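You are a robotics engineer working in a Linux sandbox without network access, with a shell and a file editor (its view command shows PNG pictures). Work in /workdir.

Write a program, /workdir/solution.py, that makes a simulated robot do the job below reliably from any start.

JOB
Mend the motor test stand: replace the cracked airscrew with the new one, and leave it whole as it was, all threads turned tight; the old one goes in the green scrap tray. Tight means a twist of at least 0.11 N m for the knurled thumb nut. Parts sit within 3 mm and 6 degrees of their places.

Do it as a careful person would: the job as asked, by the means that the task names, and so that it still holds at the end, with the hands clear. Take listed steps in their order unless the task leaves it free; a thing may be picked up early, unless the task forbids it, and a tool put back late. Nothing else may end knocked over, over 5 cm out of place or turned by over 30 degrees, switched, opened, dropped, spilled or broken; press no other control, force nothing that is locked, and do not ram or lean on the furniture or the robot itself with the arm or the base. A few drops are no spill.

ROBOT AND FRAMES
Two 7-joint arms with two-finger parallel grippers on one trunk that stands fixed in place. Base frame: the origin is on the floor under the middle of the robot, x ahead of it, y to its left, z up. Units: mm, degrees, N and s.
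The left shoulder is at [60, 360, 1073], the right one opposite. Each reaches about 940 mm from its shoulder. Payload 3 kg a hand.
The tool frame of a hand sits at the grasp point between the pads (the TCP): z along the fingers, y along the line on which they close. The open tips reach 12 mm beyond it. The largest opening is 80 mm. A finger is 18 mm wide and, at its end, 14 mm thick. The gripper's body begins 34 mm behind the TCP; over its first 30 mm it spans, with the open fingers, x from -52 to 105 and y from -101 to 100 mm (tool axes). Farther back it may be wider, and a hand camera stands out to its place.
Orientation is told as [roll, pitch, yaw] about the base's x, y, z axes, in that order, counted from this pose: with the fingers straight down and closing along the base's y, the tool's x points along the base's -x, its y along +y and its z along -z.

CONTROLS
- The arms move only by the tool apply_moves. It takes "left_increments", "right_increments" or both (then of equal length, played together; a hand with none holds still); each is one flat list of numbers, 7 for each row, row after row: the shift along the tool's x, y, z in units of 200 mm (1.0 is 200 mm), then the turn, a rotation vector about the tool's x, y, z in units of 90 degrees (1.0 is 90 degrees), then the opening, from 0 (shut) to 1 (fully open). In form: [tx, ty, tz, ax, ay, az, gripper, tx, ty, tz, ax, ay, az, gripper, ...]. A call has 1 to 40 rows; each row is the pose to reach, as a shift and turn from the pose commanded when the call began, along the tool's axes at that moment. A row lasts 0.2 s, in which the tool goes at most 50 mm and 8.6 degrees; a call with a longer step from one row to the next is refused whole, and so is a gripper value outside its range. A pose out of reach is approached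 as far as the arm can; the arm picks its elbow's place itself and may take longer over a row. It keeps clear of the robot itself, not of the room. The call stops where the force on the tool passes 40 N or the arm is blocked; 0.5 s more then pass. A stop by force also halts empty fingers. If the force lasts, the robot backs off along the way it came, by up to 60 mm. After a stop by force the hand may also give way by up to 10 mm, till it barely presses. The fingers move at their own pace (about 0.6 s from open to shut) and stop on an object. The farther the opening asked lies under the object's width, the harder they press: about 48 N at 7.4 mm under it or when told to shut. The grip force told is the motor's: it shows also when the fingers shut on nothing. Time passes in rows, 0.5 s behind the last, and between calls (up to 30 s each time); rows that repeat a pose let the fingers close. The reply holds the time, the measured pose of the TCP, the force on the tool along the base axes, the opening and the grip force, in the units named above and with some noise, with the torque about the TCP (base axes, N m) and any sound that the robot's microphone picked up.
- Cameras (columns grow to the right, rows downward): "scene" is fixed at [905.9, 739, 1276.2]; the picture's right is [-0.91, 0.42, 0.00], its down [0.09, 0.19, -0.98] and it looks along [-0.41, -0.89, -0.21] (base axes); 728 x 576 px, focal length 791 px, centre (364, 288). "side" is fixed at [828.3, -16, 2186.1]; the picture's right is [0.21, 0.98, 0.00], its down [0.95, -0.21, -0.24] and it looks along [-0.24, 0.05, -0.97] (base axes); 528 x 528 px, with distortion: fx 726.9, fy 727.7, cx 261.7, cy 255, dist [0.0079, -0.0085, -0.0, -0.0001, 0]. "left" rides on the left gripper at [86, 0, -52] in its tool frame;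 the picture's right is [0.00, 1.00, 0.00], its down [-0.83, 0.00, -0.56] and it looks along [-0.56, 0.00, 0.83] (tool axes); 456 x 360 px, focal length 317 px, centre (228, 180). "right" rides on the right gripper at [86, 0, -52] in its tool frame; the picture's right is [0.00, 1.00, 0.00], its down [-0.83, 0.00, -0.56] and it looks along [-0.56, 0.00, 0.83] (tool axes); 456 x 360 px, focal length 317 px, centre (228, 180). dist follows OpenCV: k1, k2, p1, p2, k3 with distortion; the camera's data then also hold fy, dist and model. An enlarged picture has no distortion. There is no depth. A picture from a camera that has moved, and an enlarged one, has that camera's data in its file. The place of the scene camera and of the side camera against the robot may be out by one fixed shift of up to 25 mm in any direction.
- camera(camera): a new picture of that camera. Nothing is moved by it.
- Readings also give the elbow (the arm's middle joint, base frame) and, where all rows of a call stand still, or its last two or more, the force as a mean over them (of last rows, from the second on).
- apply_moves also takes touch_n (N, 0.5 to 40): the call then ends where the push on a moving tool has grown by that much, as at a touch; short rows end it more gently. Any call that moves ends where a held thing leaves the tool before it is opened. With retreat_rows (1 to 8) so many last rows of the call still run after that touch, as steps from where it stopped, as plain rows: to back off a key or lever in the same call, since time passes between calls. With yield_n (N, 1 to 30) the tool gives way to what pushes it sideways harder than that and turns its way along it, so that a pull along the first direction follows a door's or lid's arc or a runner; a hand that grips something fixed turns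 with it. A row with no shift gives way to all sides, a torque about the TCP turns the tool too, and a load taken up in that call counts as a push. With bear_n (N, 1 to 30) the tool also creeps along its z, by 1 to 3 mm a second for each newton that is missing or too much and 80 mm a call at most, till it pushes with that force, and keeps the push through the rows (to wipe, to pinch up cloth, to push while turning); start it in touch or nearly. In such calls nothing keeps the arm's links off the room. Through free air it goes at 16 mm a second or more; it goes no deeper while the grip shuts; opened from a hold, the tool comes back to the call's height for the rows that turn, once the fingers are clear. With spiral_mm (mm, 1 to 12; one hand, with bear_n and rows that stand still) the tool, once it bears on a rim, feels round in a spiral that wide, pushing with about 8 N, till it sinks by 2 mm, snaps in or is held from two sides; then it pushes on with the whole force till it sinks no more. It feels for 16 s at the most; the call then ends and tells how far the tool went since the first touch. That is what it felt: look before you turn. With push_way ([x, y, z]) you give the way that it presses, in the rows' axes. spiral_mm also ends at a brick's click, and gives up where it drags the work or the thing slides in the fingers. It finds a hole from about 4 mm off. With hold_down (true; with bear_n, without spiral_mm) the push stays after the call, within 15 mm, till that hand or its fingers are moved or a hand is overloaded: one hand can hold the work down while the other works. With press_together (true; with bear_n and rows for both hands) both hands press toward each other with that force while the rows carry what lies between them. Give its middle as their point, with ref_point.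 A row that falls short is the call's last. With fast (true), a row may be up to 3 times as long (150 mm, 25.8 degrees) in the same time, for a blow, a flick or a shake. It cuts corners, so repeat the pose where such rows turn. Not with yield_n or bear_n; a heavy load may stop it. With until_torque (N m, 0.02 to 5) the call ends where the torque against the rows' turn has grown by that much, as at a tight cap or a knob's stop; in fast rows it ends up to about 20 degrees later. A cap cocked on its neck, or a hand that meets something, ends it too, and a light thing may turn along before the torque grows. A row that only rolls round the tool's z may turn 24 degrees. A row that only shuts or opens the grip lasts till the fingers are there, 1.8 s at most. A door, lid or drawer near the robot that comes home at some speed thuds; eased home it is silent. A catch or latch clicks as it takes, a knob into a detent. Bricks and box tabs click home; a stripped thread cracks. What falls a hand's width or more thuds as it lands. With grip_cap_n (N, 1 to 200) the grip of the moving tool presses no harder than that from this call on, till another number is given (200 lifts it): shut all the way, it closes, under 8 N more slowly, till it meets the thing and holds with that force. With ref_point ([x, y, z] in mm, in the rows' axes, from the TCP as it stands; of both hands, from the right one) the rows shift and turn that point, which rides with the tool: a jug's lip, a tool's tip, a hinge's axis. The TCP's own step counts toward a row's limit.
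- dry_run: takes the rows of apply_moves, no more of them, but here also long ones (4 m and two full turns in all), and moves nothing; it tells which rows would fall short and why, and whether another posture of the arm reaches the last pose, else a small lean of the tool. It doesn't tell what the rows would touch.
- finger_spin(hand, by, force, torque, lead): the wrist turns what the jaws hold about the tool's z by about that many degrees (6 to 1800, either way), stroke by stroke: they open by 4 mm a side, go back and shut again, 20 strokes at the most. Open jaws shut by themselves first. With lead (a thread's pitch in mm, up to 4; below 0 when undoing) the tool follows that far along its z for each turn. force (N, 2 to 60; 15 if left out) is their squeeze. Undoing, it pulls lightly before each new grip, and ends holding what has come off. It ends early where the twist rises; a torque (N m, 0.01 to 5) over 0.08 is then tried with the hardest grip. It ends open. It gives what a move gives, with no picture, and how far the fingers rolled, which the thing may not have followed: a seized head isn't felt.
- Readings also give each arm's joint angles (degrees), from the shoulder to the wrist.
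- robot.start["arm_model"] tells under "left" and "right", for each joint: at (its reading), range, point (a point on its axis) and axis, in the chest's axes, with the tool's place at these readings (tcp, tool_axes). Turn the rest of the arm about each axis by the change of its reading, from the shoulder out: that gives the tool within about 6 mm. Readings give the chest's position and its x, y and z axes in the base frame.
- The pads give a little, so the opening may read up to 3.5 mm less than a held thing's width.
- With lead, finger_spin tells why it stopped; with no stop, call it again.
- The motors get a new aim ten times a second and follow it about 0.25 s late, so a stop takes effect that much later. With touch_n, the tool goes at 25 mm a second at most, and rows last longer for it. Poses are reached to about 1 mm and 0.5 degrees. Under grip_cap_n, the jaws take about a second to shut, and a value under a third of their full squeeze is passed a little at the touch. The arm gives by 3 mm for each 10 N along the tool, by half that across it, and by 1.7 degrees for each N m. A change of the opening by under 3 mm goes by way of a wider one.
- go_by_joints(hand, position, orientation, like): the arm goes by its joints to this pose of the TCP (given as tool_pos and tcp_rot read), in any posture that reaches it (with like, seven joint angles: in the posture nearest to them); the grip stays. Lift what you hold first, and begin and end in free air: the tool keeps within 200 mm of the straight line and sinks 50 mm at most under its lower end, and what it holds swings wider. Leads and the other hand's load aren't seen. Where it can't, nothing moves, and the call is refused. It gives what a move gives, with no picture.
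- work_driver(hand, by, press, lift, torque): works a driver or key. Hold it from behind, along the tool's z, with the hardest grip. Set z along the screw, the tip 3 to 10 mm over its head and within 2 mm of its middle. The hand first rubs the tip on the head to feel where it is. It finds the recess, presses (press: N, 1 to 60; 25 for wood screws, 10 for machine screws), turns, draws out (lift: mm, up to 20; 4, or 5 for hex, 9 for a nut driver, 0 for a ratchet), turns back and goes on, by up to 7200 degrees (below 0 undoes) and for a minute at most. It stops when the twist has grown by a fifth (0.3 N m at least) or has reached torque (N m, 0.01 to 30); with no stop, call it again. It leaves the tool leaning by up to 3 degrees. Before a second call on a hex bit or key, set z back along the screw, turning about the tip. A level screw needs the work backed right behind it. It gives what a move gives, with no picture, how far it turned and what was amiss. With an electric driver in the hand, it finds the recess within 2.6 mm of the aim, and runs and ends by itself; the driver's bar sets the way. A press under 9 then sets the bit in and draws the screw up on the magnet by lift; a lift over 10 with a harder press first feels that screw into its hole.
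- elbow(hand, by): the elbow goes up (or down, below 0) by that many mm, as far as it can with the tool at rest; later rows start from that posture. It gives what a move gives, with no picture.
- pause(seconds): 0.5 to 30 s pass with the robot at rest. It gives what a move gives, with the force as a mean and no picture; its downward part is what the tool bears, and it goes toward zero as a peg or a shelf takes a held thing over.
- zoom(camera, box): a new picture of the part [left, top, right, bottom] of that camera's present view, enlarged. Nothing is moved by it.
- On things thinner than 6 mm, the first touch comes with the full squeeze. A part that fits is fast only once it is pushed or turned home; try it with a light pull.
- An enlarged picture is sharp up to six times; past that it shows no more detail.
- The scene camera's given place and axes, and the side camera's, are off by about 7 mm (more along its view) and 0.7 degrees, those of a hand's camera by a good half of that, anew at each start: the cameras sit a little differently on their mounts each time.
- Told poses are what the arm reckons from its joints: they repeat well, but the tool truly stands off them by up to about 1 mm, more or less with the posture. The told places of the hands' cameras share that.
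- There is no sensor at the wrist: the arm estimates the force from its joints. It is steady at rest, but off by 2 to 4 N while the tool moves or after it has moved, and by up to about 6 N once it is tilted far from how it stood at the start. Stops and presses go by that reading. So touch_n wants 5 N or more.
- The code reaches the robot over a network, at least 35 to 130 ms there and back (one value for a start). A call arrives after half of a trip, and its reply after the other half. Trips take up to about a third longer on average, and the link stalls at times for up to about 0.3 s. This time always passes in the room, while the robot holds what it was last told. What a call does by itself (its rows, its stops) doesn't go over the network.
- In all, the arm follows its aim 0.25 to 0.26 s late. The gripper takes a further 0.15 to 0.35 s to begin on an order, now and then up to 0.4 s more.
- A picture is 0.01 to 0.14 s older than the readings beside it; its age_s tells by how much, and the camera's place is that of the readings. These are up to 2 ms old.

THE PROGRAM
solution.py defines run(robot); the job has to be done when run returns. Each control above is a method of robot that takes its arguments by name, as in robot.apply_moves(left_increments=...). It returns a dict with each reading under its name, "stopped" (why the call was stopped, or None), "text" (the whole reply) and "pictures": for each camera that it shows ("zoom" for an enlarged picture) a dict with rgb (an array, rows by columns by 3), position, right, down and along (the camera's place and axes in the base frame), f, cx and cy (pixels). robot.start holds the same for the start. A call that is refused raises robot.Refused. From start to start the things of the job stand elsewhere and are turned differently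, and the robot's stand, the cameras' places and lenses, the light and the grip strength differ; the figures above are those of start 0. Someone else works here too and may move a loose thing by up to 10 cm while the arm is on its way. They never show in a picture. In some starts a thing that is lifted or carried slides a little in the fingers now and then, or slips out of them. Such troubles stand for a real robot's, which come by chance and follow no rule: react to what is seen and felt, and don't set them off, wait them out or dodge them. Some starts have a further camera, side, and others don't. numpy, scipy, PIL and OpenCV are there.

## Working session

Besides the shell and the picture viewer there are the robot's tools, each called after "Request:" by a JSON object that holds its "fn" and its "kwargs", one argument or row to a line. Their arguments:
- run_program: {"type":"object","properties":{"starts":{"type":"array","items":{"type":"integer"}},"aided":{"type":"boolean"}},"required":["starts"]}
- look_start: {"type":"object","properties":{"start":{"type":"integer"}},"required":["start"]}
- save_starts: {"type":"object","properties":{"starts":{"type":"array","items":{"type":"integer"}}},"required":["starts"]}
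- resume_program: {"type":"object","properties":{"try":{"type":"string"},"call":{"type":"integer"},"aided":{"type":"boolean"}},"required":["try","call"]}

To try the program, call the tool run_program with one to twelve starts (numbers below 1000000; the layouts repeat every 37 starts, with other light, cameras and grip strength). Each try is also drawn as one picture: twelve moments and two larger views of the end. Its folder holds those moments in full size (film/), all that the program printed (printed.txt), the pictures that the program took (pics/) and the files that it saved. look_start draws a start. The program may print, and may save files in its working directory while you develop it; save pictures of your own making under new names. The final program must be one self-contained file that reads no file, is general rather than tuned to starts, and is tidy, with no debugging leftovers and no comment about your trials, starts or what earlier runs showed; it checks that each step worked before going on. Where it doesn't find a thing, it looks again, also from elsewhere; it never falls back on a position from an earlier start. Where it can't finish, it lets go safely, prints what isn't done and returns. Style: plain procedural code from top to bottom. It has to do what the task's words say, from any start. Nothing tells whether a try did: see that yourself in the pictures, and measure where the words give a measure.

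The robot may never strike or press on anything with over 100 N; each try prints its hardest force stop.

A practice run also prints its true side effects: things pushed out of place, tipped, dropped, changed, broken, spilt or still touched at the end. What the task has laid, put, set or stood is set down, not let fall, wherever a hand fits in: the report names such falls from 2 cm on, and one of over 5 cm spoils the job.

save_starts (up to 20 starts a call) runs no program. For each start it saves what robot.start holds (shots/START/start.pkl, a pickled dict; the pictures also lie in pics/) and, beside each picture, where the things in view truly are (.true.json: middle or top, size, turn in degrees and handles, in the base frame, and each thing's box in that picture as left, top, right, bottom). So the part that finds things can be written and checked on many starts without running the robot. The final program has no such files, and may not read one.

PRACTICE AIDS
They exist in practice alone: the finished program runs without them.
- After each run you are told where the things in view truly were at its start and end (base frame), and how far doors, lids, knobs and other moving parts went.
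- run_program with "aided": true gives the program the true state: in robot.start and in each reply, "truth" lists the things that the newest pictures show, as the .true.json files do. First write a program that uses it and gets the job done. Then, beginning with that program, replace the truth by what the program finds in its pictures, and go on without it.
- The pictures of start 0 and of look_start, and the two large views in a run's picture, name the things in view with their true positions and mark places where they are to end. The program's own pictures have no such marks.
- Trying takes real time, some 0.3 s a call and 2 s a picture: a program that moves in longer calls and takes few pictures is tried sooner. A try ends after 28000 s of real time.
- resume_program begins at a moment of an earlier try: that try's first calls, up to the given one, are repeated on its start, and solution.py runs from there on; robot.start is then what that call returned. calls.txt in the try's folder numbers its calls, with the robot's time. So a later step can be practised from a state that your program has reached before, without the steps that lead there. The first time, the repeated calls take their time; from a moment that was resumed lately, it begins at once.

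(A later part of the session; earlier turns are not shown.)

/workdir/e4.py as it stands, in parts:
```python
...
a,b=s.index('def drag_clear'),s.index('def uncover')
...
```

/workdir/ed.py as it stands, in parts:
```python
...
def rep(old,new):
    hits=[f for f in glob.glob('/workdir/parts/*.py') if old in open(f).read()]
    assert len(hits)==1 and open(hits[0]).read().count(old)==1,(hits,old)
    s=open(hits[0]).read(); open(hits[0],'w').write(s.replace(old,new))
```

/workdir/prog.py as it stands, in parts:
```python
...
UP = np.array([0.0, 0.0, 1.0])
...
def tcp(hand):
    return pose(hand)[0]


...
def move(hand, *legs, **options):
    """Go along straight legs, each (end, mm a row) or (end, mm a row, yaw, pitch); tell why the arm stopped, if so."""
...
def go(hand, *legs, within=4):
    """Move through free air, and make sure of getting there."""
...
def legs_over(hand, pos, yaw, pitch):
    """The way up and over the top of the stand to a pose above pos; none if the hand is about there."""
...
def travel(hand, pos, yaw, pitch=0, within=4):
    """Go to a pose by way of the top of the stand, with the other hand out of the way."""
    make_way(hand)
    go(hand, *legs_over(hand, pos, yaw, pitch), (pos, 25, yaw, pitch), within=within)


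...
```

Request:
{"fn": "run_program", "kwargs": {
  "starts": [151,153,148,149],
  "aided": true
}}

```text
start 151: the program ran to its end; ended at 1400 s after 257 calls; force stops 0; side effects: none; picture: runs/043_start151/film.png
truly, at the start (base frame, mm): new airscrew middle [600.0, -30.0, 890.0], turned 0.0 degrees; spinner middle [610.0, 105.0, 998.0], turned -90.0 degrees; cracked airscrew middle [610.0, 105.0, 971.0], turned -65.0 degrees; green scrap tray top [630.0, -102.0, 872.0], turned -89.0 degrees; stick cell middle [535.0, 310.0, 906.0], turned -90.0 degrees; stick cell middle [535.0, 342.0, 906.0], turned 0.0 degrees; stick cell middle [535.0, 374.0, 906.0], turned -90.0 degrees; stick cell middle [535.0, 406.0, 906.0], turned 90.0 degrees; brass wool ball middle [770.0, 110.0, 888.0], turned -90.0 degrees; stick cell middle [535.0, 438.0, 906.0], turned 0.0 degrees; speed controller board middle [790.0, 290.0, 882.0], turned -90.0 degrees; stick cell middle [535.0, 470.0, 906.0], turned -90.0 degrees; solder reel middle [850.0, 195.0, 880.0], turned -90.0 degrees; scrap tray middle [630.0, -102.0, 880.0], turned -89.0 degrees; soldering iron middle [849.0, 110.0, 907.0], turned -90.0 degrees; soldering iron stand middle [835.0, 110.0, 889.0], turned -90.0 degrees
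truly, at the end (base frame, mm): new airscrew middle [611.0, 105.0, 971.0], turned 117.0 degrees; spinner middle [610.0, 105.0, 998.0], turned -90.0 degrees; cracked airscrew middle [637.0, -106.0, 877.0], turned 2.0 degrees; green scrap tray top [630.0, -103.0, 872.0], turned -89.0 degrees; stick cell middle [535.0, 438.0, 906.0], turned 0.0 degrees; stick cell middle [535.0, 406.0, 906.0], turned 90.0 degrees; stick cell middle [535.0, 470.0, 906.0], turned -90.0 degrees; stick cell middle [535.0, 374.0, 906.0], turned -90.0 degrees; stick cell middle [535.0, 342.0, 906.0], turned 0.0 degrees; field pack plug middle [535.0, 506.0, 900.0], turned -90.0 degrees; stick cell middle [535.0, 310.0, 906.0], turned -90.0 degrees; balance plug middle [535.0, 540.0, 897.0], turned -90.0 degrees; field pack lead middle [568.0, 536.0, 903.0]; balance lead middle [536.0, 588.0, 894.0]; field pack middle [665.0, 605.0, 882.0], turned 180.0 degrees; nut driver middle [755.0, 420.0, 877.0], turned 180.0 degrees
truly, parts that move: fume fan switch turns from -12 (shut) to 12 (open) degrees: -12 at the start, -12 to -12 on the way, -12 at the end
The thumb nut turns on its seat without gripping; it is taken to be upside down.
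Trying another way: the left arm does not get to [ 599.  111. 1090.].
The stand is mended.
t 1399.7 real 1774 views 47

start 153: the program ran to its end; ended at 1262 s after 234 calls; force stops 0; side effects: none; picture: runs/043_start153/film.png
truly, at the start (base frame, mm): new airscrew middle [650.0, -130.0, 890.0], turned 0.0 degrees; spinner middle [660.0, 5.0, 998.0], turned -90.0 degrees; cracked airscrew middle [660.0, 5.0, 971.0], turned -65.0 degrees; green scrap tray top [642.0, -232.0, 872.0], turned -95.0 degrees; stick cell middle [585.0, 210.0, 906.0], turned -90.0 degrees; stick cell middle [585.0, 242.0, 906.0], turned 0.0 degrees; stick cell middle [585.0, 274.0, 906.0], turned -90.0 degrees; stick cell middle [585.0, 306.0, 906.0], turned 90.0 degrees; scrap tray middle [642.0, -232.0, 880.0], turned -95.0 degrees; stick cell middle [585.0, 338.0, 906.0], turned 0.0 degrees
truly, at the end (base frame, mm): new airscrew middle [660.0, 4.0, 971.0], turned 113.0 degrees; spinner middle [660.0, 5.0, 998.0], turned -91.0 degrees; cracked airscrew middle [643.0, -232.0, 877.0], turned -4.0 degrees; green scrap tray top [642.0, -232.0, 872.0], turned -95.0 degrees; field pack plug middle [585.0, 406.0, 900.0], turned -90.0 degrees; stick cell middle [585.0, 370.0, 906.0], turned -90.0 degrees; balance plug middle [585.0, 440.0, 897.0], turned -90.0 degrees; stick cell middle [585.0, 338.0, 906.0], turned 0.0 degrees; balance lead middle [586.0, 488.0, 894.0]; field pack lead middle [618.0, 436.0, 903.0]; stick cell middle [585.0, 306.0, 906.0], turned 90.0 degrees; stick cell middle [585.0, 274.0, 906.0], turned -90.0 degrees; stick cell middle [585.0, 242.0, 906.0], turned 0.0 degrees; stick cell middle [585.0, 210.0, 906.0], turned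 -90.0 degrees; scrap tray middle [642.0, -232.0, 880.0], turned -95.0 degrees; field pack middle [715.0, 505.0, 882.0], turned 180.0 degrees
truly, parts that move: temperature dial turns from 0 (shut) to 240 (open) degrees: 0 at the start, 0 to 0 on the way, 0 at the end; fume fan switch turns from -12 (shut) to 12 (open) degrees: -12 at the start, -12 to -12 on the way, -12 at the end
The thumb nut holds fast on the shaft.
The thumb nut turns on its seat without gripping; it is taken to be upside down.
The stand is mended.
t 1262.2 real 1526 views 44

start 148: the program ran to its end; ended at 935 s after 195 calls; force stops 0; side effects: none; picture: runs/043_start148/film.png
truly, at the start (base frame, mm): new airscrew middle [600.0, 20.0, 890.0], turned 0.0 degrees; spinner middle [610.0, 155.0, 998.0], turned -90.0 degrees; cracked airscrew middle [610.0, 155.0, 971.0], turned -65.0 degrees; green scrap tray top [697.0, -78.0, 872.0], turned -90.0 degrees; stick cell middle [535.0, 360.0, 906.0], turned -90.0 degrees; scrap tray middle [697.0, -78.0, 880.0], turned -90.0 degrees; stick cell middle [535.0, 392.0, 906.0], turned 0.0 degrees; stick cell middle [535.0, 424.0, 906.0], turned -90.0 degrees; stick cell middle [535.0, 456.0, 906.0], turned 90.0 degrees; stick cell middle [535.0, 488.0, 906.0], turned 0.0 degrees; stick cell middle [535.0, 520.0, 906.0], turned -90.0 degrees; field pack plug middle [535.0, 556.0, 900.0], turned -90.0 degrees
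truly, at the end (base frame, mm): new airscrew middle [610.0, 155.0, 971.0], turned -65.0 degrees; spinner middle [610.0, 155.0, 998.0], turned -90.0 degrees; cracked airscrew middle [690.0, -79.0, 877.0], turned 3.0 degrees; green scrap tray top [697.0, -78.0, 872.0], turned -90.0 degrees; stick cell middle [535.0, 424.0, 906.0], turned -90.0 degrees; stick cell middle [535.0, 456.0, 906.0], turned 90.0 degrees; stick cell middle [535.0, 392.0, 906.0], turned 0.0 degrees; stick cell middle [535.0, 488.0, 906.0], turned 0.0 degrees; stick cell middle [535.0, 360.0, 906.0], turned -90.0 degrees; stick cell middle [535.0, 520.0, 906.0], turned -90.0 degrees; field pack plug middle [535.0, 556.0, 900.0], turned -90.0 degrees; balance plug middle [535.0, 590.0, 897.0], turned -90.0 degrees; field pack lead middle [568.0, 586.0, 903.0]; balance lead middle [536.0, 638.0, 894.0]; field pack middle [665.0, 655.0, 882.0], turned 180.0 degrees; nut driver middle [755.0, 470.0, 877.0], turned 180.0 degrees
truly, parts that move: temperature dial turns from 0 (shut) to 240 (open) degrees: 0 at the start, 0 to 0 on the way, 0 at the end; fume fan switch turns from -12 (shut) to 12 (open) degrees: -12 at the start, -12 to -12 on the way, -12 at the end; fan rotor turns from 0 (shut) to 360 (open) degrees: 0 at the start, 0 to 0 on the way, 0 at the end
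The thumb nut holds fast on the shaft.
The stand is mended.
t 934.6 real 1137 views 43

start 149: the program ran to its end; ended at 2008 s after 364 calls; force stops 0; side effects: none; picture: runs/043_start149/film.png
truly, at the start (base frame, mm): new airscrew middle [700.0, -80.0, 890.0], turned 0.0 degrees; spinner middle [710.0, 55.0, 998.0], turned -90.0 degrees; cracked airscrew middle [710.0, 55.0, 971.0], turned -65.0 degrees; green scrap tray top [783.0, -166.0, 872.0], turned 95.0 degrees; stick cell middle [635.0, 260.0, 906.0], turned -90.0 degrees; stick cell middle [635.0, 292.0, 906.0], turned 0.0 degrees; stick cell middle [635.0, 324.0, 906.0], turned -90.0 degrees; stick cell middle [635.0, 356.0, 906.0], turned 90.0 degrees; stick cell middle [635.0, 388.0, 906.0], turned 0.0 degrees; stick cell middle [635.0, 420.0, 906.0], turned -90.0 degrees; field pack plug middle [635.0, 456.0, 900.0], turned -90.0 degrees
truly, at the end (base frame, mm): new airscrew middle [711.0, 55.0, 971.0], turned 116.0 degrees; spinner middle [710.0, 55.0, 998.0], turned -55.0 degrees; cracked airscrew middle [785.0, -164.0, 877.0], turned 12.0 degrees; green scrap tray top [783.0, -166.0, 872.0], turned 95.0 degrees; stick cell middle [635.0, 420.0, 906.0], turned -90.0 degrees; stick cell middle [635.0, 388.0, 906.0], turned 0.0 degrees; field pack plug middle [635.0, 456.0, 900.0], turned -90.0 degrees; stick cell middle [635.0, 356.0, 906.0], turned 90.0 degrees; balance plug middle [635.0, 490.0, 897.0], turned -90.0 degrees; stick cell middle [635.0, 324.0, 906.0], turned -90.0 degrees; balance lead middle [636.0, 538.0, 894.0]; stick cell middle [635.0, 292.0, 906.0], turned 0.0 degrees; field pack lead middle [668.0, 486.0, 903.0]; stick cell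 middle [637.0, 261.0, 906.0], turned -90.0 degrees; field pack middle [765.0, 555.0, 882.0], turned 180.0 degrees
truly, parts that move: temperature dial turns from 0 (shut) to 240 (open) degrees: 0 at the start, 0 to 0 on the way, 0 at the end; fume fan switch turns from -12 (shut) to 12 (open) degrees: -12 at the start, -12 to -12 on the way, -12 at the end; fan rotor turns from 0 (shut) to 360 (open) degrees: 0 at the start, 0 to 0 on the way, 0 at the end
The thumb nut turns on its seat without gripping; it is taken to be upside down.
The thumb nut turns on its seat without gripping; it is taken to be upside down.
The stand is mended.
t 2008.2 real 2482 views 68
```

```bash
cd /workdir; awk '/FLIP/{p=1} p' runs/043_start149/log.txt | grep -v "^   view\|^>> search\|< search\|reach_down\|look_closely" | cut -c1-235 | sed -n 1,150p
```

```text
FLIP
STATE 6 fit_nut 418.7
>> fit_nut
>> fetch thumb nut ([709.9  54.1 984.5],R(-0.0,1.00))
  < route thumb nut ([709.9  54.1 984.5],R(-0.0,1.00)) -> ({hand=left cost=5.41 pick=G(y-110 p-70 l110 s0 c3.57) put=G(y-150 p20 l110 s0 c1.74)},([729.9 214.1 878. ],R(30.0,0.00))) @[709.9  54.1 990.5] R(-0.0,-1.00)
>> pick left thumb nut G(y-110 p-70 l110 s0 c3.57)
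     l 438.5 [722.7, 89.9, 1111.2] [0.0, -70.1, -109.5] F [0.4, 0.3, -1.3] j-32,57,65 o 36.7 g 0.0   
     l 442.3 [722.5, 88.9, 1038.0] [0.0, -70.1, -110.1] F [-1.5, 0.4, -1.4] j-31,61,62 o 36.7 g 0.0 {'touch_n': 10}  
  < confirm view24 thumb nut -> False @[709.9  54.1 990.5] R(-0.0,-1.00)
  < pick -> False @[709.9  54.1 990.5] R(-0.0,-1.00)
  < fetch -> None @[709.9  54.1 990.5] R(-0.0,-1.00)
  < fit_nut -> False
STATE 7 fit_nut 442.3
>> fit_nut
     l 448.1 [637.9, 60.5, 1048.0] [0.0, -0.1, -5.2] F [-1.6, 0.1, -1.0] j0,21,32 o 36.7 g 0.2   
     l 450.1 [637.9, 60.5, 1048.1] [0.0, -0.1, -5.2] F [-1.8, 0.5, -0.8] j0,21,32 o 79.6 g 0.2   
     l 453.9 [716.6, 126.0, 1047.7] [-0.1, 0.0, -95.0] F [-0.8, -1.4, -0.2] j-12,34,42 o 79.6 g 0.0   
  < spot (view25,view26) thumb nut -> True @[709.7  53.7 990.6] R(-0.0,-1.00)
   truth [710.  55. 990.] rel [  0.1   0.9 122. ] -117.0 tilt 0
>> fetch thumb nut ([709.9  54.1 984.5],R(-0.0,1.00))
  < route thumb nut ([709.9  54.1 984.5],R(-0.0,1.00)) -> ({hand=left cost=5.63 pick=G(y-20 p-70 l110 s0 c3.57) put=G(y-150 p20 l110 s0 c1.74)},([729.9 214.1 878. ],R(30.0,0.00))) @[709.7  53.7 990.6] R(-0.0,-1.00)
>> pick left thumb nut G(y-20 p-70 l110 s0 c3.57)
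     l 478.3 [674.5, 66.6, 1110.6] [-0.4, -70.0, -19.8] F [-2.6, -0.3, -4.2] j-53,57,90 o 36.9 g 0.1   
     l 482.0 [674.4, 66.0, 1038.4] [0.6, -70.1, -20.5] F [-1.9, 0.1, -2.1] j-50,61,84 o 36.9 g 0.0 {'touch_n': 10}  
  < confirm view27 thumb nut -> True @[708.5  54.8 990. ] R(-0.0,-1.00)
     l 486.7 [708.4, 55.4, 997.1] [0.6, -70.1, -20.4] F [-2.4, -1.5, -1.1] j-43,66,78 o 36.9 g 0.0 {'touch_n': 10}  
     l 488.4 [708.0, 54.9, 997.1] [0.2, -70.1, -20.0] F [-3.3, -3.7, -1.2] j-43,66,78 o 18.6 g 38.5 {'grip_cap_n': 40}  
  load [6.5 0.  2.9] tilt 180.0 yaw -0.0
     l 492.6 [708.0, 55.1, 1080.9] [0.1, -70.1, -19.9] F [-2.6, -0.9, -2.9] j-46,60,84 o 18.6 g 39.1 {'touch_n': 18}  [([710.0, 55.0, 1074.0], -118.0, 0)]
  < pick -> True @[708.5  54.8 990. ] R(-0.0,-1.00)
>> set_aside left ([729.9 214.1 878. ],R(30.0,0.00))
>> set_down left [729.9 214.1 878. ] R(30.0,0.00) G(y-150 p20 l110 s0 c1.74)
     l 499.9 [716.4, 206.6, 913.4] [-0.2, 19.7, -150.1] F [-1.8, -0.7, -1.3] j-43,64,77 o 18.6 g 38.6   [([722.0, 210.0, 911.0], 120.0, 90)]
     l 503.1 [723.8, 210.4, 882.9] [0.0, 20.2, -150.5] F [-1.7, -2.8, -1.6] j-42,66,73 o 18.6 g 38.8 {'touch_n': 6} ["stopped in row 13 (left hand): the force on the tool changed by as much as was asked; the commanded pose now lies on 
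     l 504.9 [723.8, 210.4, 882.9] [0.0, 20.2, -150.5] F [-1.9, -2.7, -1.7] j-42,66,73 o 34.8 g 0.0   
     l 506.6 [711.6, 203.5, 928.1] [0.2, 19.7, -149.6] F [-2.2, -1.0, -1.0] j-44,62,78 o 34.8 g 0.1   
  < confirm view28 thumb nut -> True @[731.9 213.5 878. ] R(24.4,0.00)
  < set_down -> True
  < set_aside -> None
  < fetch -> None @[731.9 213.5 878. ] R(24.4,0.00)
  < fit_nut -> False
STATE 8 fit_nut 506.6
>> fit_nut
>> fetch thumb nut ([709.9  54.1 984.5],R(-0.0,1.00))
  < route thumb nut ([709.9  54.1 984.5],R(-0.0,1.00)) -> ({hand=left cost=5.67 pick=G(y24 p20 l-70 s0 c2.05) put=G(y25 p-70 l-70 s0 c3.62)},None) @[731.9 213.5 878. ] R(24.4,0.00)
>> pick left thumb nut G(y24 p20 l-70 s0 c2.05)
     l 529.0 [740.3, 217.7, 1045.0] [0.0, 19.9, 9.8] F [-0.4, -0.2, -1.2] j-17,62,67 o 36.7 g 0.0   
     l 530.1 [743.9, 219.3, 1044.3] [0.5, 19.9, 24.4] F [-1.2, 0.2, 0.6] j-20,61,67 o 36.7 g 0.0   
     l 535.5 [744.6, 219.1, 929.6] [-0.2, 20.1, 24.6] F [-0.5, 0.8, -0.4] j-26,67,66 o 36.7 g 0.2 {'touch_n': 10}  
  < confirm view29 thumb nut -> True @[730.8 212.6 878. ] R(25.6,0.00)
     l 539.6 [730.8, 211.6, 884.0] [-0.2, 20.1, 25.4] F [-3.2, 1.6, 1.1] j-28,68,64 o 36.7 g 0.2 {'touch_n': 10}  
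     l 541.4 [730.8, 211.7, 883.9] [-0.2, 20.1, 25.4] F [-3.2, 1.2, 0.9] j-28,68,64 o 19.0 g 41.7 {'grip_cap_n': 40}  
  load [-2.4  0.8  5.5] tilt 90.0 yaw 25.6
     l 543.4 [742.6, 218.7, 930.7] [0.0, 19.7, 25.5] F [-1.0, 0.5, -1.5] j-27,66,66 o 19.0 g 42.2   [([744.0, 220.0, 924.0], 115.0, 91)]
  < pick -> True @[730.8 212.6 878. ] R(25.6,0.00)
  < fetch -> {hand=left cost=5.67 pick=G(y26 p20 l-70 s0 c2.05) put=G(y25 p-70 l-70 s0 c3.62)} @[730.8 212.6 878. ] R(25.6,0.00)
>> slide_on left G(y25 p-70 l-70 s0 c3.62) 8
     l 548.7 [705.2, 51.8, 1080.8] [0.7, -69.7, 24.4] F [-2.7, 0.0, -1.5] j-11,31,56 o 18.4 g 39.4   [([711.0, 55.0, 1082.0], 104.0, 179)]
     l 556.9 [705.3, 51.1, 992.5] [-0.7, -70.1, 25.8] F [-3.6, -1.2, -2.4] j-18,53,68 o 18.4 g 39.7 {'touch_n': 6} ["stopped in row 38 (left hand): the force on the tool changed by as much as was asked; the commanded pose now lies on t
     l 564.5 [704.0, 52.1, 986.3] [-1.3, -70.7, 26.6] F [-2.0, -1.4, -0.7] j-18,53,68 o 18.4 g 39.9 {'bear_n': 8, 'push_way': [0.9402881270104192, 0.004158417249253865, 0.3403541475716429], 'spiral_mm': 3.5} ['the left tool went since 
  < slide_on -> True
     l 566.2 [703.9, 52.1, 986.5] [-1.2, -70.7, 26.5] F [-3.2, -1.0, -1.2] j-18,53,68 o 34.6 g 0.1   
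     l 568.4 [669.8, 36.2, 1025.5] [-0.2, -70.1, 25.0] F [-2.3, -2.1, -1.9] j-20,49,73 o 34.6 g 0.0   
  < fit_nut -> False
STATE 9 fit_nut 568.4
>> fit_nut
>> grasp_nut
     l 573.4 [709.5, 53.6, 1111.0] [-0.1, 0.2, -64.9] F [-1.0, -0.3, -0.6] j-15,64,90 o 36.7 g 0.0   
     l 576.4 [709.9, 54.1, 1060.0] [0.0, 0.1, -64.8] F [-1.4, -0.9, -0.3] j-18,68,89 o 36.7 g 0.1 {'touch_n': 10}  
  < confirm view30 thumb nut -> True @[710.2  54.1 984.5] R(-0.0,1.00)
     l 581.0 [710.2, 54.1, 991.1] [0.2, -0.3, -65.3] F [-1.4, -0.4, -0.7] j-21,72,86 o 36.7 g 0.0 {'touch_n': 10}  
  < grasp_nut -> G(y-65 p0 l0 s0 c0.00)
     l 582.4 [710.2, 53.9, 991.3] [0.2, -0.3, -65.3] F [-1.4, -0.4, -0.5] j-21,72,86 o 36.7 g 0.1 {'grip_cap_n': 200}  
     l 646.3 [710.1, 54.6, 991.7] [-0.1, 0.1, -66.9] F [-1.4, -0.5, 0.1] j5,37,26 o 31.4 g 0.1 {'hand': 'left', 'by': 900, 'force': 15, 'torque': 0.2, 'lead': 1.0} ['fingers rolled: 900.0', 'strokes: 7'] 
     l 647.8 [709.3, 53.9, 994.8] [-0.1, 0.1, -66.9] F [-1.0, -0.5, 0.4] j5,37,26 o 32.5 g 0.1   
     l 649.2 [709.3, 54.0, 994.7] [-0.1, 0.1, -66.9] F [-1.0, -0.5, 0.3] j5,37,26 o 32.5 g 0.1 {'grip_cap_n': 200}  
     l 711.2 [709.5, 54.2, 994.7] [0.1, 0.6, -67.4] F [-2.3, -1.4, 0.6] j13,35,15 o 30.6 g 0.2 {'hand': 'left', 'by': 900, 'force': 25, 'torque': 0.2, 'lead': 1.0} ['fingers rolled: 900.0', 'strokes: 7'] 
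     l 712.7 [709.5, 54.1, 995.1] [-0.2, -0.1, -67.4] F [-1.0, -1.3, -0.1] j13,35,15 o 32.9 g 0.1   
     l 714.1 [709.5, 54.1, 995.0] [-0.2, -0.1, -67.4] F [-1.0, -1.1, 0.1] j13,35,15 o 32.9 g 0.0 {'grip_cap_n': 200}  
     l 778.0 [709.9, 54.7, 994.7] [0.3, 0.4, -67.7] F [-0.8, -0.9, -1.0] j15,35,13 o 29.4 g 0.1 {'hand': 'left', 'by': 900, 'force': 30, 'torque': 0.2, 'lead': 1.0} ['fingers rolled: 900.0', 'strokes: 7'] 
     l 779.0 [709.9, 53.7, 995.5] [-0.2, 0.2, -67.7] F [-0.8, -1.0, -1.3] j15,35,13 o 32.5 g 0.1   
     l 780.4 [709.9, 53.8, 995.5] [-0.2, 0.2, -67.7] F [-0.8, -0.8, -1.2] j15,35,13 o 32.5 g 0.1 {'grip_cap_n': 200}  
     l 842.5 [710.4, 54.7, 995.9] [-0.7, -0.1, -68.2] F [1.3, -0.8, 0.1] j15,35,13 o 29.3 g 0.1 {'hand': 'left', 'by': 900, 'force': 45, 'torque': 0.2, 'lead': 1.0} ['fingers rolled: 900.0', 'strokes: 7'] 
     l 843.4 [709.5, 54.1, 995.0] [-0.3, 0.2, -68.2] F [0.6, -0.5, 0.0] j15,35,13 o 32.3 g 0.1   
     l 844.8 [709.5, 54.0, 994.9] [-0.3, 0.2, -68.2] F [0.8, -0.6, 0.0] j15,35,13 o 32.3 g 0.1 {'grip_cap_n': 200}  
     l 906.2 [709.7, 53.7, 994.9] [0.4, -0.3, -68.7] F [-1.5, -1.3, -0.3] j15,34,13 o 29.3 g 0.1 {'hand': 'left', 'by': 900, 'force': 45, 'torque': 0.2, 'lead': 1.0} ['fingers rolled: 900.0', 'strokes: 7'] 
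     l 907.2 [709.8, 55.3, 995.0] [0.2, 0.1, -68.7] F [-1.9, -1.9, -0.5] j15,35,13 o 32.3 g 0.1   
     l 908.2 [710.1, 53.7, 995.0] [-0.3, -0.1, -68.7] F [-1.8, -1.3, -0.7] j15,35,13 o 32.3 g 0.1   
     l 909.9 [710.2, 54.1, 1044.8] [0.2, 0.1, -68.7] F [-0.4, -1.9, -0.4] j15,33,13 o 32.3 g 0.1   
  < is_seated left thumb nut -> True @[709.9  54.1 983.5] R(114.6,1.00)
  < is_seated left new airscrew -> False @[710.3  54.3 969.4] R(107.5,1.00)
  < fit_nut -> False
STATE 10 fit_nut 909.9
>> fit_nut
     l 913.0 [604.5, 63.4, 1097.8] [-0.2, 0.0, -4.8] F [-0.9, -1.7, -2.5] j21,11,8 o 32.3 g 0.1   
     l 915.0 [604.5, 63.4, 1097.8] [-0.2, 0.0, -4.8] F [-0.8, -1.5, -2.4] j21,11,8 o 79.6 g 0.1   
     l 918.9 [719.5, 159.2, 1097.8] [-0.1, 0.0, -95.2] F [-1.9, -2.0, -0.9] j6,25,13 o 79.6 g 0.1   
  < spot (view33,view34) new airscrew -> True @[709.6  53.8 971.5] R(-142.7,1.00)
   truth [710.  55. 971.] rel [  0.1   0.9 103. ] 39.0 tilt 0
>> fetch thumb nut ([709.9  54.1 984.5],R(-0.0,1.00))
  < route thumb nut ([709.9  54.1 984.5],R(-0.0,1.00)) -> ({hand=left cost=5.22 pick=G(y-65 p-75 l105 s0 c3.81) put=G(y-90 p15 l105 s0 c1.34)},([709.9 194.1 878. ],R(90.0,0.00))) @[709.9  54.1 983.5] R(-0.0,-1.00)
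>> pick left thumb nut G(y-65 p-75 l105 s0 c3.81)
     l 939.6 [693.4, 89.2, 1119.7] [-0.5, -74.8, -64.3] F [-0.6, -1.0, 0.1] j-13,12,31 o 36.5 g 0.1   
     l 944.2 [694.4, 89.1, 1027.3] [0.3, -75.2, -65.2] F [-0.4, -0.2, -0.5] j-12,21,29 o 36.5 g 0.0 {'touch_n': 10}  
  < confirm view35 thumb nut -> False @[709.9  54.1 983.5] R(-0.0,-1.00)
  < pick -> False @[709.9  54.1 983.5] R(-0.0,-1.00)
  < fetch -> None @[709.9  54.1 983.5] R(-0.0,-1.00)
  < fit_nut -> False
STATE 11 fit_nut 944.2
>> fit_nut
     l 949.5 [638.0, 60.4, 1047.4] [0.4, -0.2, -5.2] F [-0.9, -1.4, 0.2] j16,19,12 o 36.5 g 0.1   
     l 951.2 [638.1, 60.7, 1047.5] [-0.1, 0.0, -5.2] F [-1.2, -1.7, -1.0] j16,19,12 o 79.6 g 0.0   
     l 955.0 [716.8, 125.4, 1048.3] [0.2, 0.2, -94.9] F [-2.2, -0.6, -1.8] j3,29,21 o 79.6 g 0.1   
  < spot (view36,view37) thumb nut -> True @[709.6  54.5 984.5] R(-0.0,-1.00)
   truth [710.  55. 984.] rel [  0.1   0.9 116. ] -69.0 tilt 180
>> fetch thumb nut ([709.9  54.1 984.5],R(-0.0,1.00))
  < route thumb nut ([709.9  54.1 984.5],R(-0.0,1.00)) -> ({hand=left cost=5.38 pick=G(y-20 p-75 l105 s0 c3.86) put=G(y-90 p15 l105 s0 c1.34)},([709.9 194.1 878. ],R(90.0,0.00))) @[709.6  54.5 984.5] R(-0.0,-1.00)
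>> pick left thumb nut G(y-20 p-75 l105 s0 c3.86)
     l 974.6 [673.0, 68.0, 1120.0] [0.8, -75.0, -20.7] F [-0.9, -1.2, -2.5] j105,62,-89 o 36.3 g 0.1   
     l 979.1 [673.2, 67.2, 1027.7] [-0.9, -74.8, -19.2] F [-0.9, -0.5, -2.7] j103,72,-83 o 36.3 g 0.1 {'touch_n': 10}  
  < confirm view38 thumb nut -> False @[709.6  54.5 984.5] R(-0.0,-1.00)
  < pick -> False @[709.6  54.5 984.5] R(-0.0,-1.00)
  < fetch -> None @[709.6  54.5 984.5] R(-0.0,-1.00)
  < fit_nut -> False
     l 981.4 [672.8, 67.3, 1200.7] [1.0, -75.0, -21.0] F [-1.5, -1.4, -2.0] j107,55,-94 o 36.3 g 0.0   
     l 985.7 [429.9, 429.4, 1142.0] [0.2, -0.1, -0.1] F [-1.4, -2.4, 0.2] j4,-34,-12 o 36.3 g 0.1 {'hand': 'left', 'position': [430.0, 430.0, 1141.951743530531], 'orientation': [0, 0, 0], 'like': [17.8, -6.3, 5.5, 107.5, 0.6, 78.8, 23.
STATE 12 fit_nut 985.7
>> fit_nut
     l 989.5 [638.2, 61.5, 1048.4] [-0.3, 0.0, -5.0] F [-0.9, -0.1, -0.2] j21,19,6 o 36.3 g 0.0   
     l 991.5 [638.2, 61.5, 1048.5] [-0.3, 0.0, -4.9] F [-0.9, -0.3, -0.1] j21,18,6 o 80.0 g 0.1   
     l 995.4 [716.4, 125.8, 1048.2] [-0.1, 0.3, -95.1] F [-0.2, -1.7, -0.9] j7,28,16 o 80.0 g 0.0   
  < spot (view39,view40) thumb nut -> True @[709.1  54.4 984.5] R(-0.0,-1.00)
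   truth [710.  55. 984.] rel [  0.1   0.9 116. ] -69.0 tilt 180
>> fetch thumb nut ([709.9  54.1 984.5],R(-0.0,1.00))
  < route thumb nut ([709.9  54.1 984.5],R(-0.0,1.00)) -> ({hand=left cost=7.32 pick=G(y25 p-45 l135 s0 c2.59) put=G(y-150 p45 l135 s0 c4.30)},([709.9 234.1 878. ],R(30.0,0.00))) @[709.1  54.4 984.5] R(-0.0,-1.00)
>> pick left thumb nut G(y25 p-45 l135 s0 c2.59)
     l 1012.4 [683.9, 42.7, 1065.2] [-0.3, -44.8, 25.3] F [-0.9, -2.1, 0.2] j46,18,-14 o 36.7 g 0.0   
     l 1014.0 [683.4, 42.5, 1048.3] [0.0, -45.2, 25.1] F [-1.4, -2.7, 0.1] j46,19,-15 o 36.7 g 0.0 {'touch_n': 10}  
  < confirm view41 thumb nut -> True @[708.5  53.7 984.5] R(-0.0,-1.00)
     l 1018.4 [708.0, 53.4, 993.7] [0.0, -45.2, 25.1] F [-0.5, -2.1, 0.5] j44,26,-16 o 36.7 g 0.0 {'touch_n': 10}  
     l 1020.1 [707.9, 53.4, 993.8] [0.0, -45.2, 25.1] F [-0.7, -2.3, 0.4] j44,26,-16 o 19.0 g 41.0 {'grip_cap_n': 40}  
  load [ 6.2 -0.   7.1] tilt 180.0 yaw -0.0
     l 1022.7 [708.5, 53.8, 1035.4] [-0.3, -44.7, 25.3] F [-1.6, -2.5, -1.7] j43,23,-15 o 19.0 g 42.1 {'touch_n': 18}  [([710.0, 55.0, 1025.0], -69.0, 179)]
  < pick -> True @[708.5  53.7 984.5] R(-0.0,-1.00)
>> set_aside left ([709.9 234.1 878. ],R(30.0,0.00))
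>> set_down left [709.9 234.1 878. ] R(30.0,0.00) G(y-150 p45 l135 s0 c4.30)
     l 1028.6 [689.2, 201.9, 1035.1] [-0.4, 35.1, -130.7] F [-2.1, -3.2, -1.1] j7,15,14 o 19.0 g 41.5   [([695.0, 210.0, 1032.0], 139.0, 100)]
     l 1031.3 [685.4, 218.4, 912.4] [-1.7, 45.1, -151.5] F [-3.5, -3.5, 12.8] j7,22,8 o 19.0 g 41.3   [([694.0, 224.0, 911.0], 120.0, 90)]
     l 1032.3 [685.0, 218.8, 911.1] [-1.0, 44.8, -150.7] F [-4.6, -5.7, 22.7] j7,22,8 o 19.0 g 41.2   [([693.0, 224.0, 909.0], 120.0, 90)]
     l 1033.2 [685.0, 219.6, 909.8] [-0.9, 44.9, -150.2] F [-7.0, -6.9, 28.0] j7,23,8 o 19.0 g 41.4   [([694.0, 225.0, 908.0], 120.0, 90)]
```

```bash
cd /workdir && awk '/ l 1033.2/{p=1} p' runs/043_start149/log.txt | grep -v "^   view\|^>> search\|< search\|reach_down\|look_closely" | cut -c1-215 | sed -n 1,75p; grep -n -B8 -A3 "599\.\|1090" runs/043_start151/log.txt | cut -c1-170 | head -30
```

```text
     l 1033.2 [685.0, 219.6, 909.8] [-0.9, 44.9, -150.2] F [-7.0, -6.9, 28.0] j7,23,8 o 19.0 g 41.4   [([694.0, 225.0, 908.0], 120.0, 90)]
     l 1034.2 [685.8, 218.3, 910.6] [-1.7, 45.0, -150.4] F [-6.3, -2.2, 5.2] j8,23,8 o 19.0 g 41.1 {'touch_n': 6} ["stopped in row 2 (left hand): the force on the tool changed by as much as was asked; the commanded 
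     l 1035.2 [685.2, 218.8, 910.7] [-1.0, 44.6, -150.6] F [-5.3, -6.1, 13.6] j7,22,8 o 19.0 g 41.8   [([694.0, 224.0, 909.0], 120.0, 90)]
     l 1036.1 [685.8, 219.2, 910.6] [-1.1, 45.1, -150.7] F [-6.3, -7.0, 19.8] j7,23,8 o 19.0 g 41.7   [([694.0, 225.0, 909.0], 120.0, 90)]
  < set_down -> False
>> set_down left [609.9 134.1 878. ] R(-0.0,0.00) G(y-180 p45 l135 s0 c6.24)
     l 1041.9 [583.8, 138.7, 898.4] [2.6, 46.1, -178.5] F [-1.7, -2.2, -1.4] j7,15,13 o 19.0 g 41.1   [([594.0, 139.0, 897.0], 90.0, 89)]
     l 1042.9 [582.0, 134.0, 907.0] [0.2, 45.1, 179.9] F [-0.7, -2.5, -1.8] j8,14,12 o 19.0 g 41.7   [([592.0, 134.0, 905.0], 90.0, 90)]
     l 1045.9 [600.4, 134.5, 883.3] [0.2, 45.0, -179.7] F [-1.0, -2.6, -1.3] j8,19,12 o 19.0 g 41.4 {'touch_n': 6} ["stopped in row 12 (left hand): the force on the tool changed by as much as was asked; the commande
     l 1047.7 [600.4, 134.5, 883.3] [0.2, 45.0, -179.7] F [-1.3, -2.4, -1.0] j8,19,12 o 35.0 g 0.0   
     l 1049.4 [572.5, 134.2, 919.2] [-0.3, 44.7, -180.0] F [-0.3, -1.7, -2.9] j9,11,12 o 35.0 g 0.0   
  < confirm view42 thumb nut -> True @[611.2 135.3 878. ] R(-0.0,0.00)
  < set_down -> True
  < set_aside -> None
  < fetch -> None @[611.2 135.3 878. ] R(-0.0,0.00)
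  < fit_nut -> False
STATE 13 fit_nut 1049.4
>> fit_nut
>> fetch thumb nut ([709.9  54.1 984.5],R(-0.0,1.00))
  < route thumb nut ([709.9  54.1 984.5],R(-0.0,1.00)) -> ({hand=right cost=10.03 pick=G(y0 p10 l-80 s0 c3.43) put=G(y110 p-80 l-80 s0 c6.33)},None) @[611.2 135.3 878. ] R(-0.0,0.00)
>> pick right thumb nut G(y0 p10 l-80 s0 c3.43)
     l 1070.5 [447.0, 394.6, 1086.4] [0.2, 5.0, -21.6] F [0.3, -2.2, -0.8] j-4,-26,0 o 35.0 g 0.2   
     l 1072.2 [430.2, 430.8, 1091.8] [0.0, 0.4, 0.0] F [0.0, -1.4, -0.5] j-10,-31,0 o 35.0 g 0.0   
     r 1076.4 [611.6, 130.0, 1043.0] [-0.1, 10.1, 0.0] F [0.4, 0.4, 0.6] j23,50,32 o 36.9 g 0.0   
     r 1081.8 [618.2, 136.1, 931.3] [0.0, 10.0, 0.0] F [-1.8, 0.1, 0.8] j23,55,30 o 36.9 g 0.0 {'touch_n': 10}  
  < confirm view43 thumb nut -> True @[610.5 135.5 878. ] R(-0.0,0.00)
     r 1085.9 [610.9, 135.3, 883.6] [0.0, 10.0, 0.0] F [0.4, 0.7, 0.6] j22,56,29 o 36.9 g 0.1 {'touch_n': 10}  
     r 1087.7 [610.9, 135.3, 883.5] [0.0, 10.0, 0.0] F [0.4, 0.5, 0.7] j22,56,29 o 19.0 g 39.3 {'grip_cap_n': 40}  
  load [-0.6  0.2  5.5] tilt 90.0 yaw -0.0
     r 1089.7 [617.1, 135.6, 930.1] [0.0, 10.1, 0.0] F [-0.9, 1.4, -1.2] j22,55,31 o 19.0 g 39.3   [([617.0, 136.0, 925.0], 90.0, 90)]
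  < pick -> True @[610.5 135.5 878. ] R(-0.0,0.00)
  < fetch -> {hand=right cost=10.03 pick=G(y0 p10 l-80 s0 c3.43) put=G(y110 p-80 l-80 s0 c6.33)} @[610.5 135.5 878. ] R(-0.0,0.00)
>> slide_on right G(y110 p-80 l-80 s0 c6.33) 8
     r 1096.2 [711.4, 48.2, 1098.8] [-1.1, -80.2, 111.1] F [-2.6, 0.2, -6.7] j-22,84,90 o 18.1 g 34.6   [([707.0, 60.0, 1098.0], -177.0, 8)]
     r 1104.8 [711.7, 49.1, 1000.0] [1.3, -80.0, 108.8] F [-1.2, -0.8, -6.0] j-21,84,78 o 18.1 g 35.4 {'touch_n': 6}  [([707.0, 61.0, 999.0], -178.0, 7)]
     r 1106.5 [712.5, 48.2, 995.9] [-1.4, -80.2, 111.4] F [-0.7, -0.7, -5.1] j-21,84,78 o 18.1 g 35.3 {'touch_n': 6} ["stopped in row 6 (right hand): the force on the tool changed by as much as was asked; the comman
     r 1114.7 [713.3, 55.2, 986.9] [0.6, -80.4, 109.4] F [-2.3, -0.2, -4.3] j-20,85,77 o 18.1 g 35.5 {'bear_n': 8, 'push_way': [0.98540789848349, 0.0041585888068983445, 0.17015868989119182], 'spiral_mm': 3.5} ['the 
  < slide_on -> True
     r 1116.5 [713.4, 55.0, 986.6] [-1.1, -80.5, 111.1] F [-2.2, -0.9, -6.1] j-20,85,78 o 35.0 g 0.1  ['heard: thud'] 
     r 1118.7 [727.3, 18.5, 1019.0] [0.2, -79.8, 109.8] F [-1.8, 0.4, -5.5] j-23,82,78 o 35.0 g 0.0   
  < fit_nut -> False
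STATE 14 fit_nut 1118.7
>> fit_nut
>> swing_airscrew 114.60
     r 1125.0 [429.3, -430.5, 1091.7] [0.1, -0.1, 0.0] F [-0.8, 0.9, -0.7] j-138,45,135 o 35.0 g 0.1   
     l 1130.4 [768.2, 92.8, 1003.7] [0.1, -0.1, -142.8] F [0.0, -2.4, -0.3] j12,44,13 o 35.0 g 0.0   
     l 1132.2 [768.1, 92.9, 1003.6] [0.1, -0.1, -142.7] F [-0.2, -2.0, -0.6] j12,44,13 o 35.9 g 0.2   
     l 1134.4 [768.0, 92.5, 977.7] [0.0, -0.1, -142.7] F [-1.3, -2.7, -0.5] j12,45,13 o 35.9 g 0.1 {'touch_n': 8}  
     l 1136.2 [768.0, 92.5, 977.8] [0.0, -0.1, -142.7] F [-1.1, -2.6, -0.8] j12,45,13 o 19.9 g 0.0   
     l 1142.3 [685.3, 120.0, 979.4] [0.2, 0.5, -65.4] F [-0.3, -0.9, 0.2] j18,26,2 o 19.9 g 0.0 {'touch_n': 10}  
     l 1144.1 [684.9, 120.3, 978.9] [0.4, 0.0, -65.4] F [-0.5, -1.4, 0.1] j18,25,2 o 35.9 g 0.2   
     l 1145.4 [685.1, 120.0, 1003.9] [-0.2, 0.2, -65.4] F [-1.6, -1.3, -1.2] j18,24,3 o 35.9 g 0.1   
  < swing_airscrew -> None
  < fit_nut -> False
     l 1149.6 [429.3, 430.0, 1091.3] [0.2, 0.1, 0.1] F [-0.1, -0.9, -0.8] j0,-32,-10 o 35.9 g 0.2   
     r 1150.7 [429.4, -430.8, 1121.7] [0.2, -0.1, 0.0] F [-0.7, -0.3, 0.5] j-137,46,137 o 35.0 g 0.1   
     r 1155.4 [429.7, -429.8, 1141.5] [-0.1, 0.0, 0.0] F [-1.8, 1.5, -0.6] j-37,-36,22 o 35.0 g 0.0 {'hand': 'right', 'position': [430.0, -430.0, 1141.951743530531], 'orientation': [0, 0, 0], 'like': [3.4, -4.9, 1.1
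STATE 15 fit_nut 1155.4
>> fit_nut
     r 1159.6 [604.6, 44.7, 1099.0] [-0.1, 0.1, 4.9] F [-0.7, 1.1, -0.1] j-4,33,55 o 35.0 g 0.0   
     r 1161.5 [604.6, 44.6, 1099.0] [-0.1, 0.1, 4.9] F [-0.4, 1.0, -0.2] j-4,33,55 o 79.8 g 0.1   
     r 1165.5 [718.7, -51.5, 1097.5] [-0.2, 0.0, 95.2] F [-1.3, 0.5, 1.2] j-9,48,60 o 79.8 g 0.1   
  < spot (view44,view45) new airscrew -> True @[710.3  53.9 971.5] R(112.9,1.00)
   truth [710.  54. 971.] rel [  0.1  -0.1 103. ] 113.0 tilt 0
>> grasp_nut
     r 1172.3 [429.7, -429.5, 1092.0] [0.3, -0.1, -0.1] F [-1.0, 0.9, 0.3] j-134,48,132 o 79.8 g 0.1   
     l 1176.0 [709.0, 53.3, 1061.8] [-0.3, 0.1, 24.9] F [-0.6, -1.0, -0.1] j19,32,8 o 35.9 g 0.0   
     l 1176.9 [709.8, 54.5, 1059.7] [-0.2, 0.1, 24.9] F [-0.6, -1.0, -0.3] j19,32,8 o 35.9 g 0.0 {'touch_n': 10}  
  < confirm view46 thumb nut -> False @[709.9  54.1 986.6] R(-0.0,1.00)
  < grasp_nut -> None
  < fit_nut -> False
     l 1181.0 [429.1, 429.3, 1092.9] [0.4, -0.1, 0.1] F [-0.5, -2.2, -0.9] j0,-32,-9 o 35.9 g 0.1   
     r 1182.1 [429.4, -429.3, 1122.3] [-0.1, 0.2, -0.1] F [-0.7, -0.1, -0.9] j-133,49,135 o 79.8 g 0.1   
     r 1186.9 [429.6, -429.6, 1141.5] [0.1, 0.1, -0.1] F [-0.7, 0.2, 0.2] j-36,-35,21 o 79.8 g 0.0 {'hand': 'right', 'position': [430.0, -430.0, 1141.951743530531], 'orientation': [0, 0, 0], 'like': [3.4, -4.9, 1.1,
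STATE 16 fit_nut 1186.9
152->> search new airscrew
153-  < search -> True @[598.5 -31.1 896.4] R(-0.4,1.00)
154->> fetch new airscrew ([610.  105.2 971.3],R(114.7,1.00))
155-  < route new airscrew ([610.  105.2 971.3],R(114.7,1.00)) -> ({hand=left cost=2.00 pick=G(y-0 p0 l0 s0 c1.84) put=G(y-65 p0 l0 s0 c0.00)},None) @[598.5 -31.1 896.4] 
156->> pick left new airscrew G(y-0 p0 l0 s0 c1.84)
157-     l 351.6 [598.4, -31.6, 1042.3] [-0.2, -0.1, -0.1] F [-0.8, 1.2, 0.2] j27,22,9 o 35.9 g 0.1   
158-     l 355.5 [598.6, -31.0, 971.1] [0.3, 0.1, -0.6] F [0.5, 0.7, 0.7] j27,26,9 o 35.9 g 0.1 {'touch_n': 10}  
159-   view 20 left
160:  < confirm view20 new airscrew -> True @[599.3 -29.9 891.1] R(-0.4,1.00)
161:  < look_closely left new airscrew G(y-0 p0 l0 s0 c1.84) -> False @[599.3 -29.9 891.1] R(-0.4,1.00)
162:  < pick -> False @[599.3 -29.9 891.1] R(-0.4,1.00)
163:  < fetch -> None @[599.3 -29.9 891.1] R(-0.4,1.00)
164-  < fit_new_airscrew -> False
165-STATE 6 fit_new_airscrew 355.5
166->> fit_new_airscrew
167->> search new airscrew
168:  < search -> True @[599.3 -29.9 891.1] R(-0.4,1.00)
169->> fetch new airscrew ([610.  105.2 971.3],R(114.7,1.00))
170:  < route new airscrew ([610.  105.2 971.3],R(114.7,1.00)) -> ({hand=left cost=2.10 pick=G(y-0 p0 l0 s0 c1.94) put=G(y-65 p0 l0 s0 c0.00)},None) @[599.3 -29.9 891.1] 
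171->> pick left new airscrew G(y-0 p0 l0 s0 c1.94)
172:     l 357.8 [599.5, -29.9, 966.8] [0.0, 0.0, -0.3] F [0.6, -0.6, 0.0] j27,26,9 o 35.9 g 0.1 {'touch_n': 10}  
173-   view 21 left
174:  < confirm view21 new airscrew -> True @[599.3 -30.  891.5] R(-0.4,1.00)
175:  < look_closely left new airscrew G(y-0 p0 l0 s0 c1.94) -> True @[599.3 -30.  891.5] R(-0.4,1.00)
176:     l 359.9 [599.5, -30.0, 966.5] [0.0, 0.0, -0.3] F [0.4, 1.4, -0.3] j27,26,9 o 25.0 g 0.0   
177:     l 364.6 [599.0, -29.6, 900.3] [0.0, 0.0, -0.3] F [1.7, 2.0, 1.1] j28,31,8 o 25.0 g 0.0 {'touch_n': 10}  
178:  < reach_down left new airscrew G(y-0 p0 l0 s0 c1.94) -> True @[599.3 -30.  891.5] R(-0.4,1.00)
179:     l 366.4 [599.0, -29.6, 900.2] [0.0, 0.0, -0.3] F [1.5, 2.2, 1.6] j28,31,8 o 18.1 g 35.5 {'grip_cap_n': 40}  
180-  load [-0.3 -0.4  8.7] tilt 0.0 yaw -0.4
181:     l 369.1 [599.2, -29.9, 967.1] [0.0, 0.0, -0.3] F [-0.1, 1.3, -1.0] j27,26,9 o 18.1 g 35.4   [([600.0, -30.0, 958.0], 0.0, 0)]
```

```bash
cd /workdir && cp -r parts parts_v3e && python3 - <<'E'
from ed import rep
rep('''def look_closely(hand, part, grip):''','''def descend(hand, pos, grip):
    """Go over the stand and come down gently to pos, turned for a grip; False if something is in the way."""
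    legs = legs_over(hand, pos, grip.yaw, grip.pitch)
    if legs:
        go(hand, *legs)
    return not move(hand, (pos, 5, grip.yaw, grip.pitch), touch_n=10) and np.linalg.norm(tcp(hand) - pos) < 4


def look_closely(hand, part, grip):''')
rep('''    legs = legs_over(hand, back, grip.yaw, grip.pitch)
    if legs:
        go(hand, *legs)
    if move(hand, (back, 5, grip.yaw, grip.pitch), touch_n=10) or np.linalg.norm(tcp(hand) - back) > 4:
''','''    if not descend(hand, back, grip):
''')
rep('''    travel(hand, back, grip.yaw, grip.pitch)
    stop = move(hand, (point + 10 * UP, 5), (point - 8 * UP, 2), touch_n=6)
''','''    if not descend(hand, back, grip):
        return False
    stop = move(hand, (point + 10 * UP, 5), (point - 8 * UP, 2), touch_n=6)
''')
rep('''            arm.yaw = arm.pitch = 0
''','''            arm.yaw, arm.pitch, arm.resting = 0, 0, True
''')
E
cat parts/*.py > prog.py; cp prog.py solution.py; awk 'length>120' solution.py; python3 -m pyflakes solution.py 2>&1 | head; python3 - <<'E'
import re
s=open('/workdir/solution.py').read()
for n in re.findall(r'^def (\w+)',s,re.M)+re.findall(r'\b([A-Z][A-Z_]{2,})\b',s):
    if len(re.findall(r'\b'+n+r'\b',s))<2: print('once',n)
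print(len(s.splitlines()))
E
grep -h "^     r" runs/043_start14[8]/log.txt runs/043_start15[13]/log.txt | grep -o " j[-0-9,]* " | sort | uniq -c | head -30; grep -c "'like'" runs/043*/log.txt; sed -n 1,215p parts/b_vision.py | grep -n "#" | head -20
```

```text
python3.13: No module named pyflakes
once INTER_LINEAR
once MORPH_OPEN
once CC_STAT_AREA
once BORDER_CONSTANT
once TM_CCORR
once MORPH_CLOSE
once RETR_EXTERNAL
once CHAIN_APPROX_SIMPLE
1517
      1  j-1,-31,-8 
      1  j-2,18,15 
      1  j-2,19,15 
      2  j-2,23,14 
      1  j-22,-29,13 
      1  j-26,-32,13 
      1  j-3,-32,-5 
      1  j-3,18,16 
      1  j-5,-31,-5 
      1  j0,-32,-10 
      3  j15,-7,21 
      3  j18,-1,23 
      1  j2,-32,-9 
      2  j21,29,12 
      1  j21,31,12 
      2  j21,32,12 
      1  j3,-32,-10 
      3  j7,-9,17 
runs/043_start148/log.txt:0
runs/043_start149/log.txt:4
runs/043_start151/log.txt:2
runs/043_start153/log.txt:0
1:# ---------------------------------------------------------------- pictures
```

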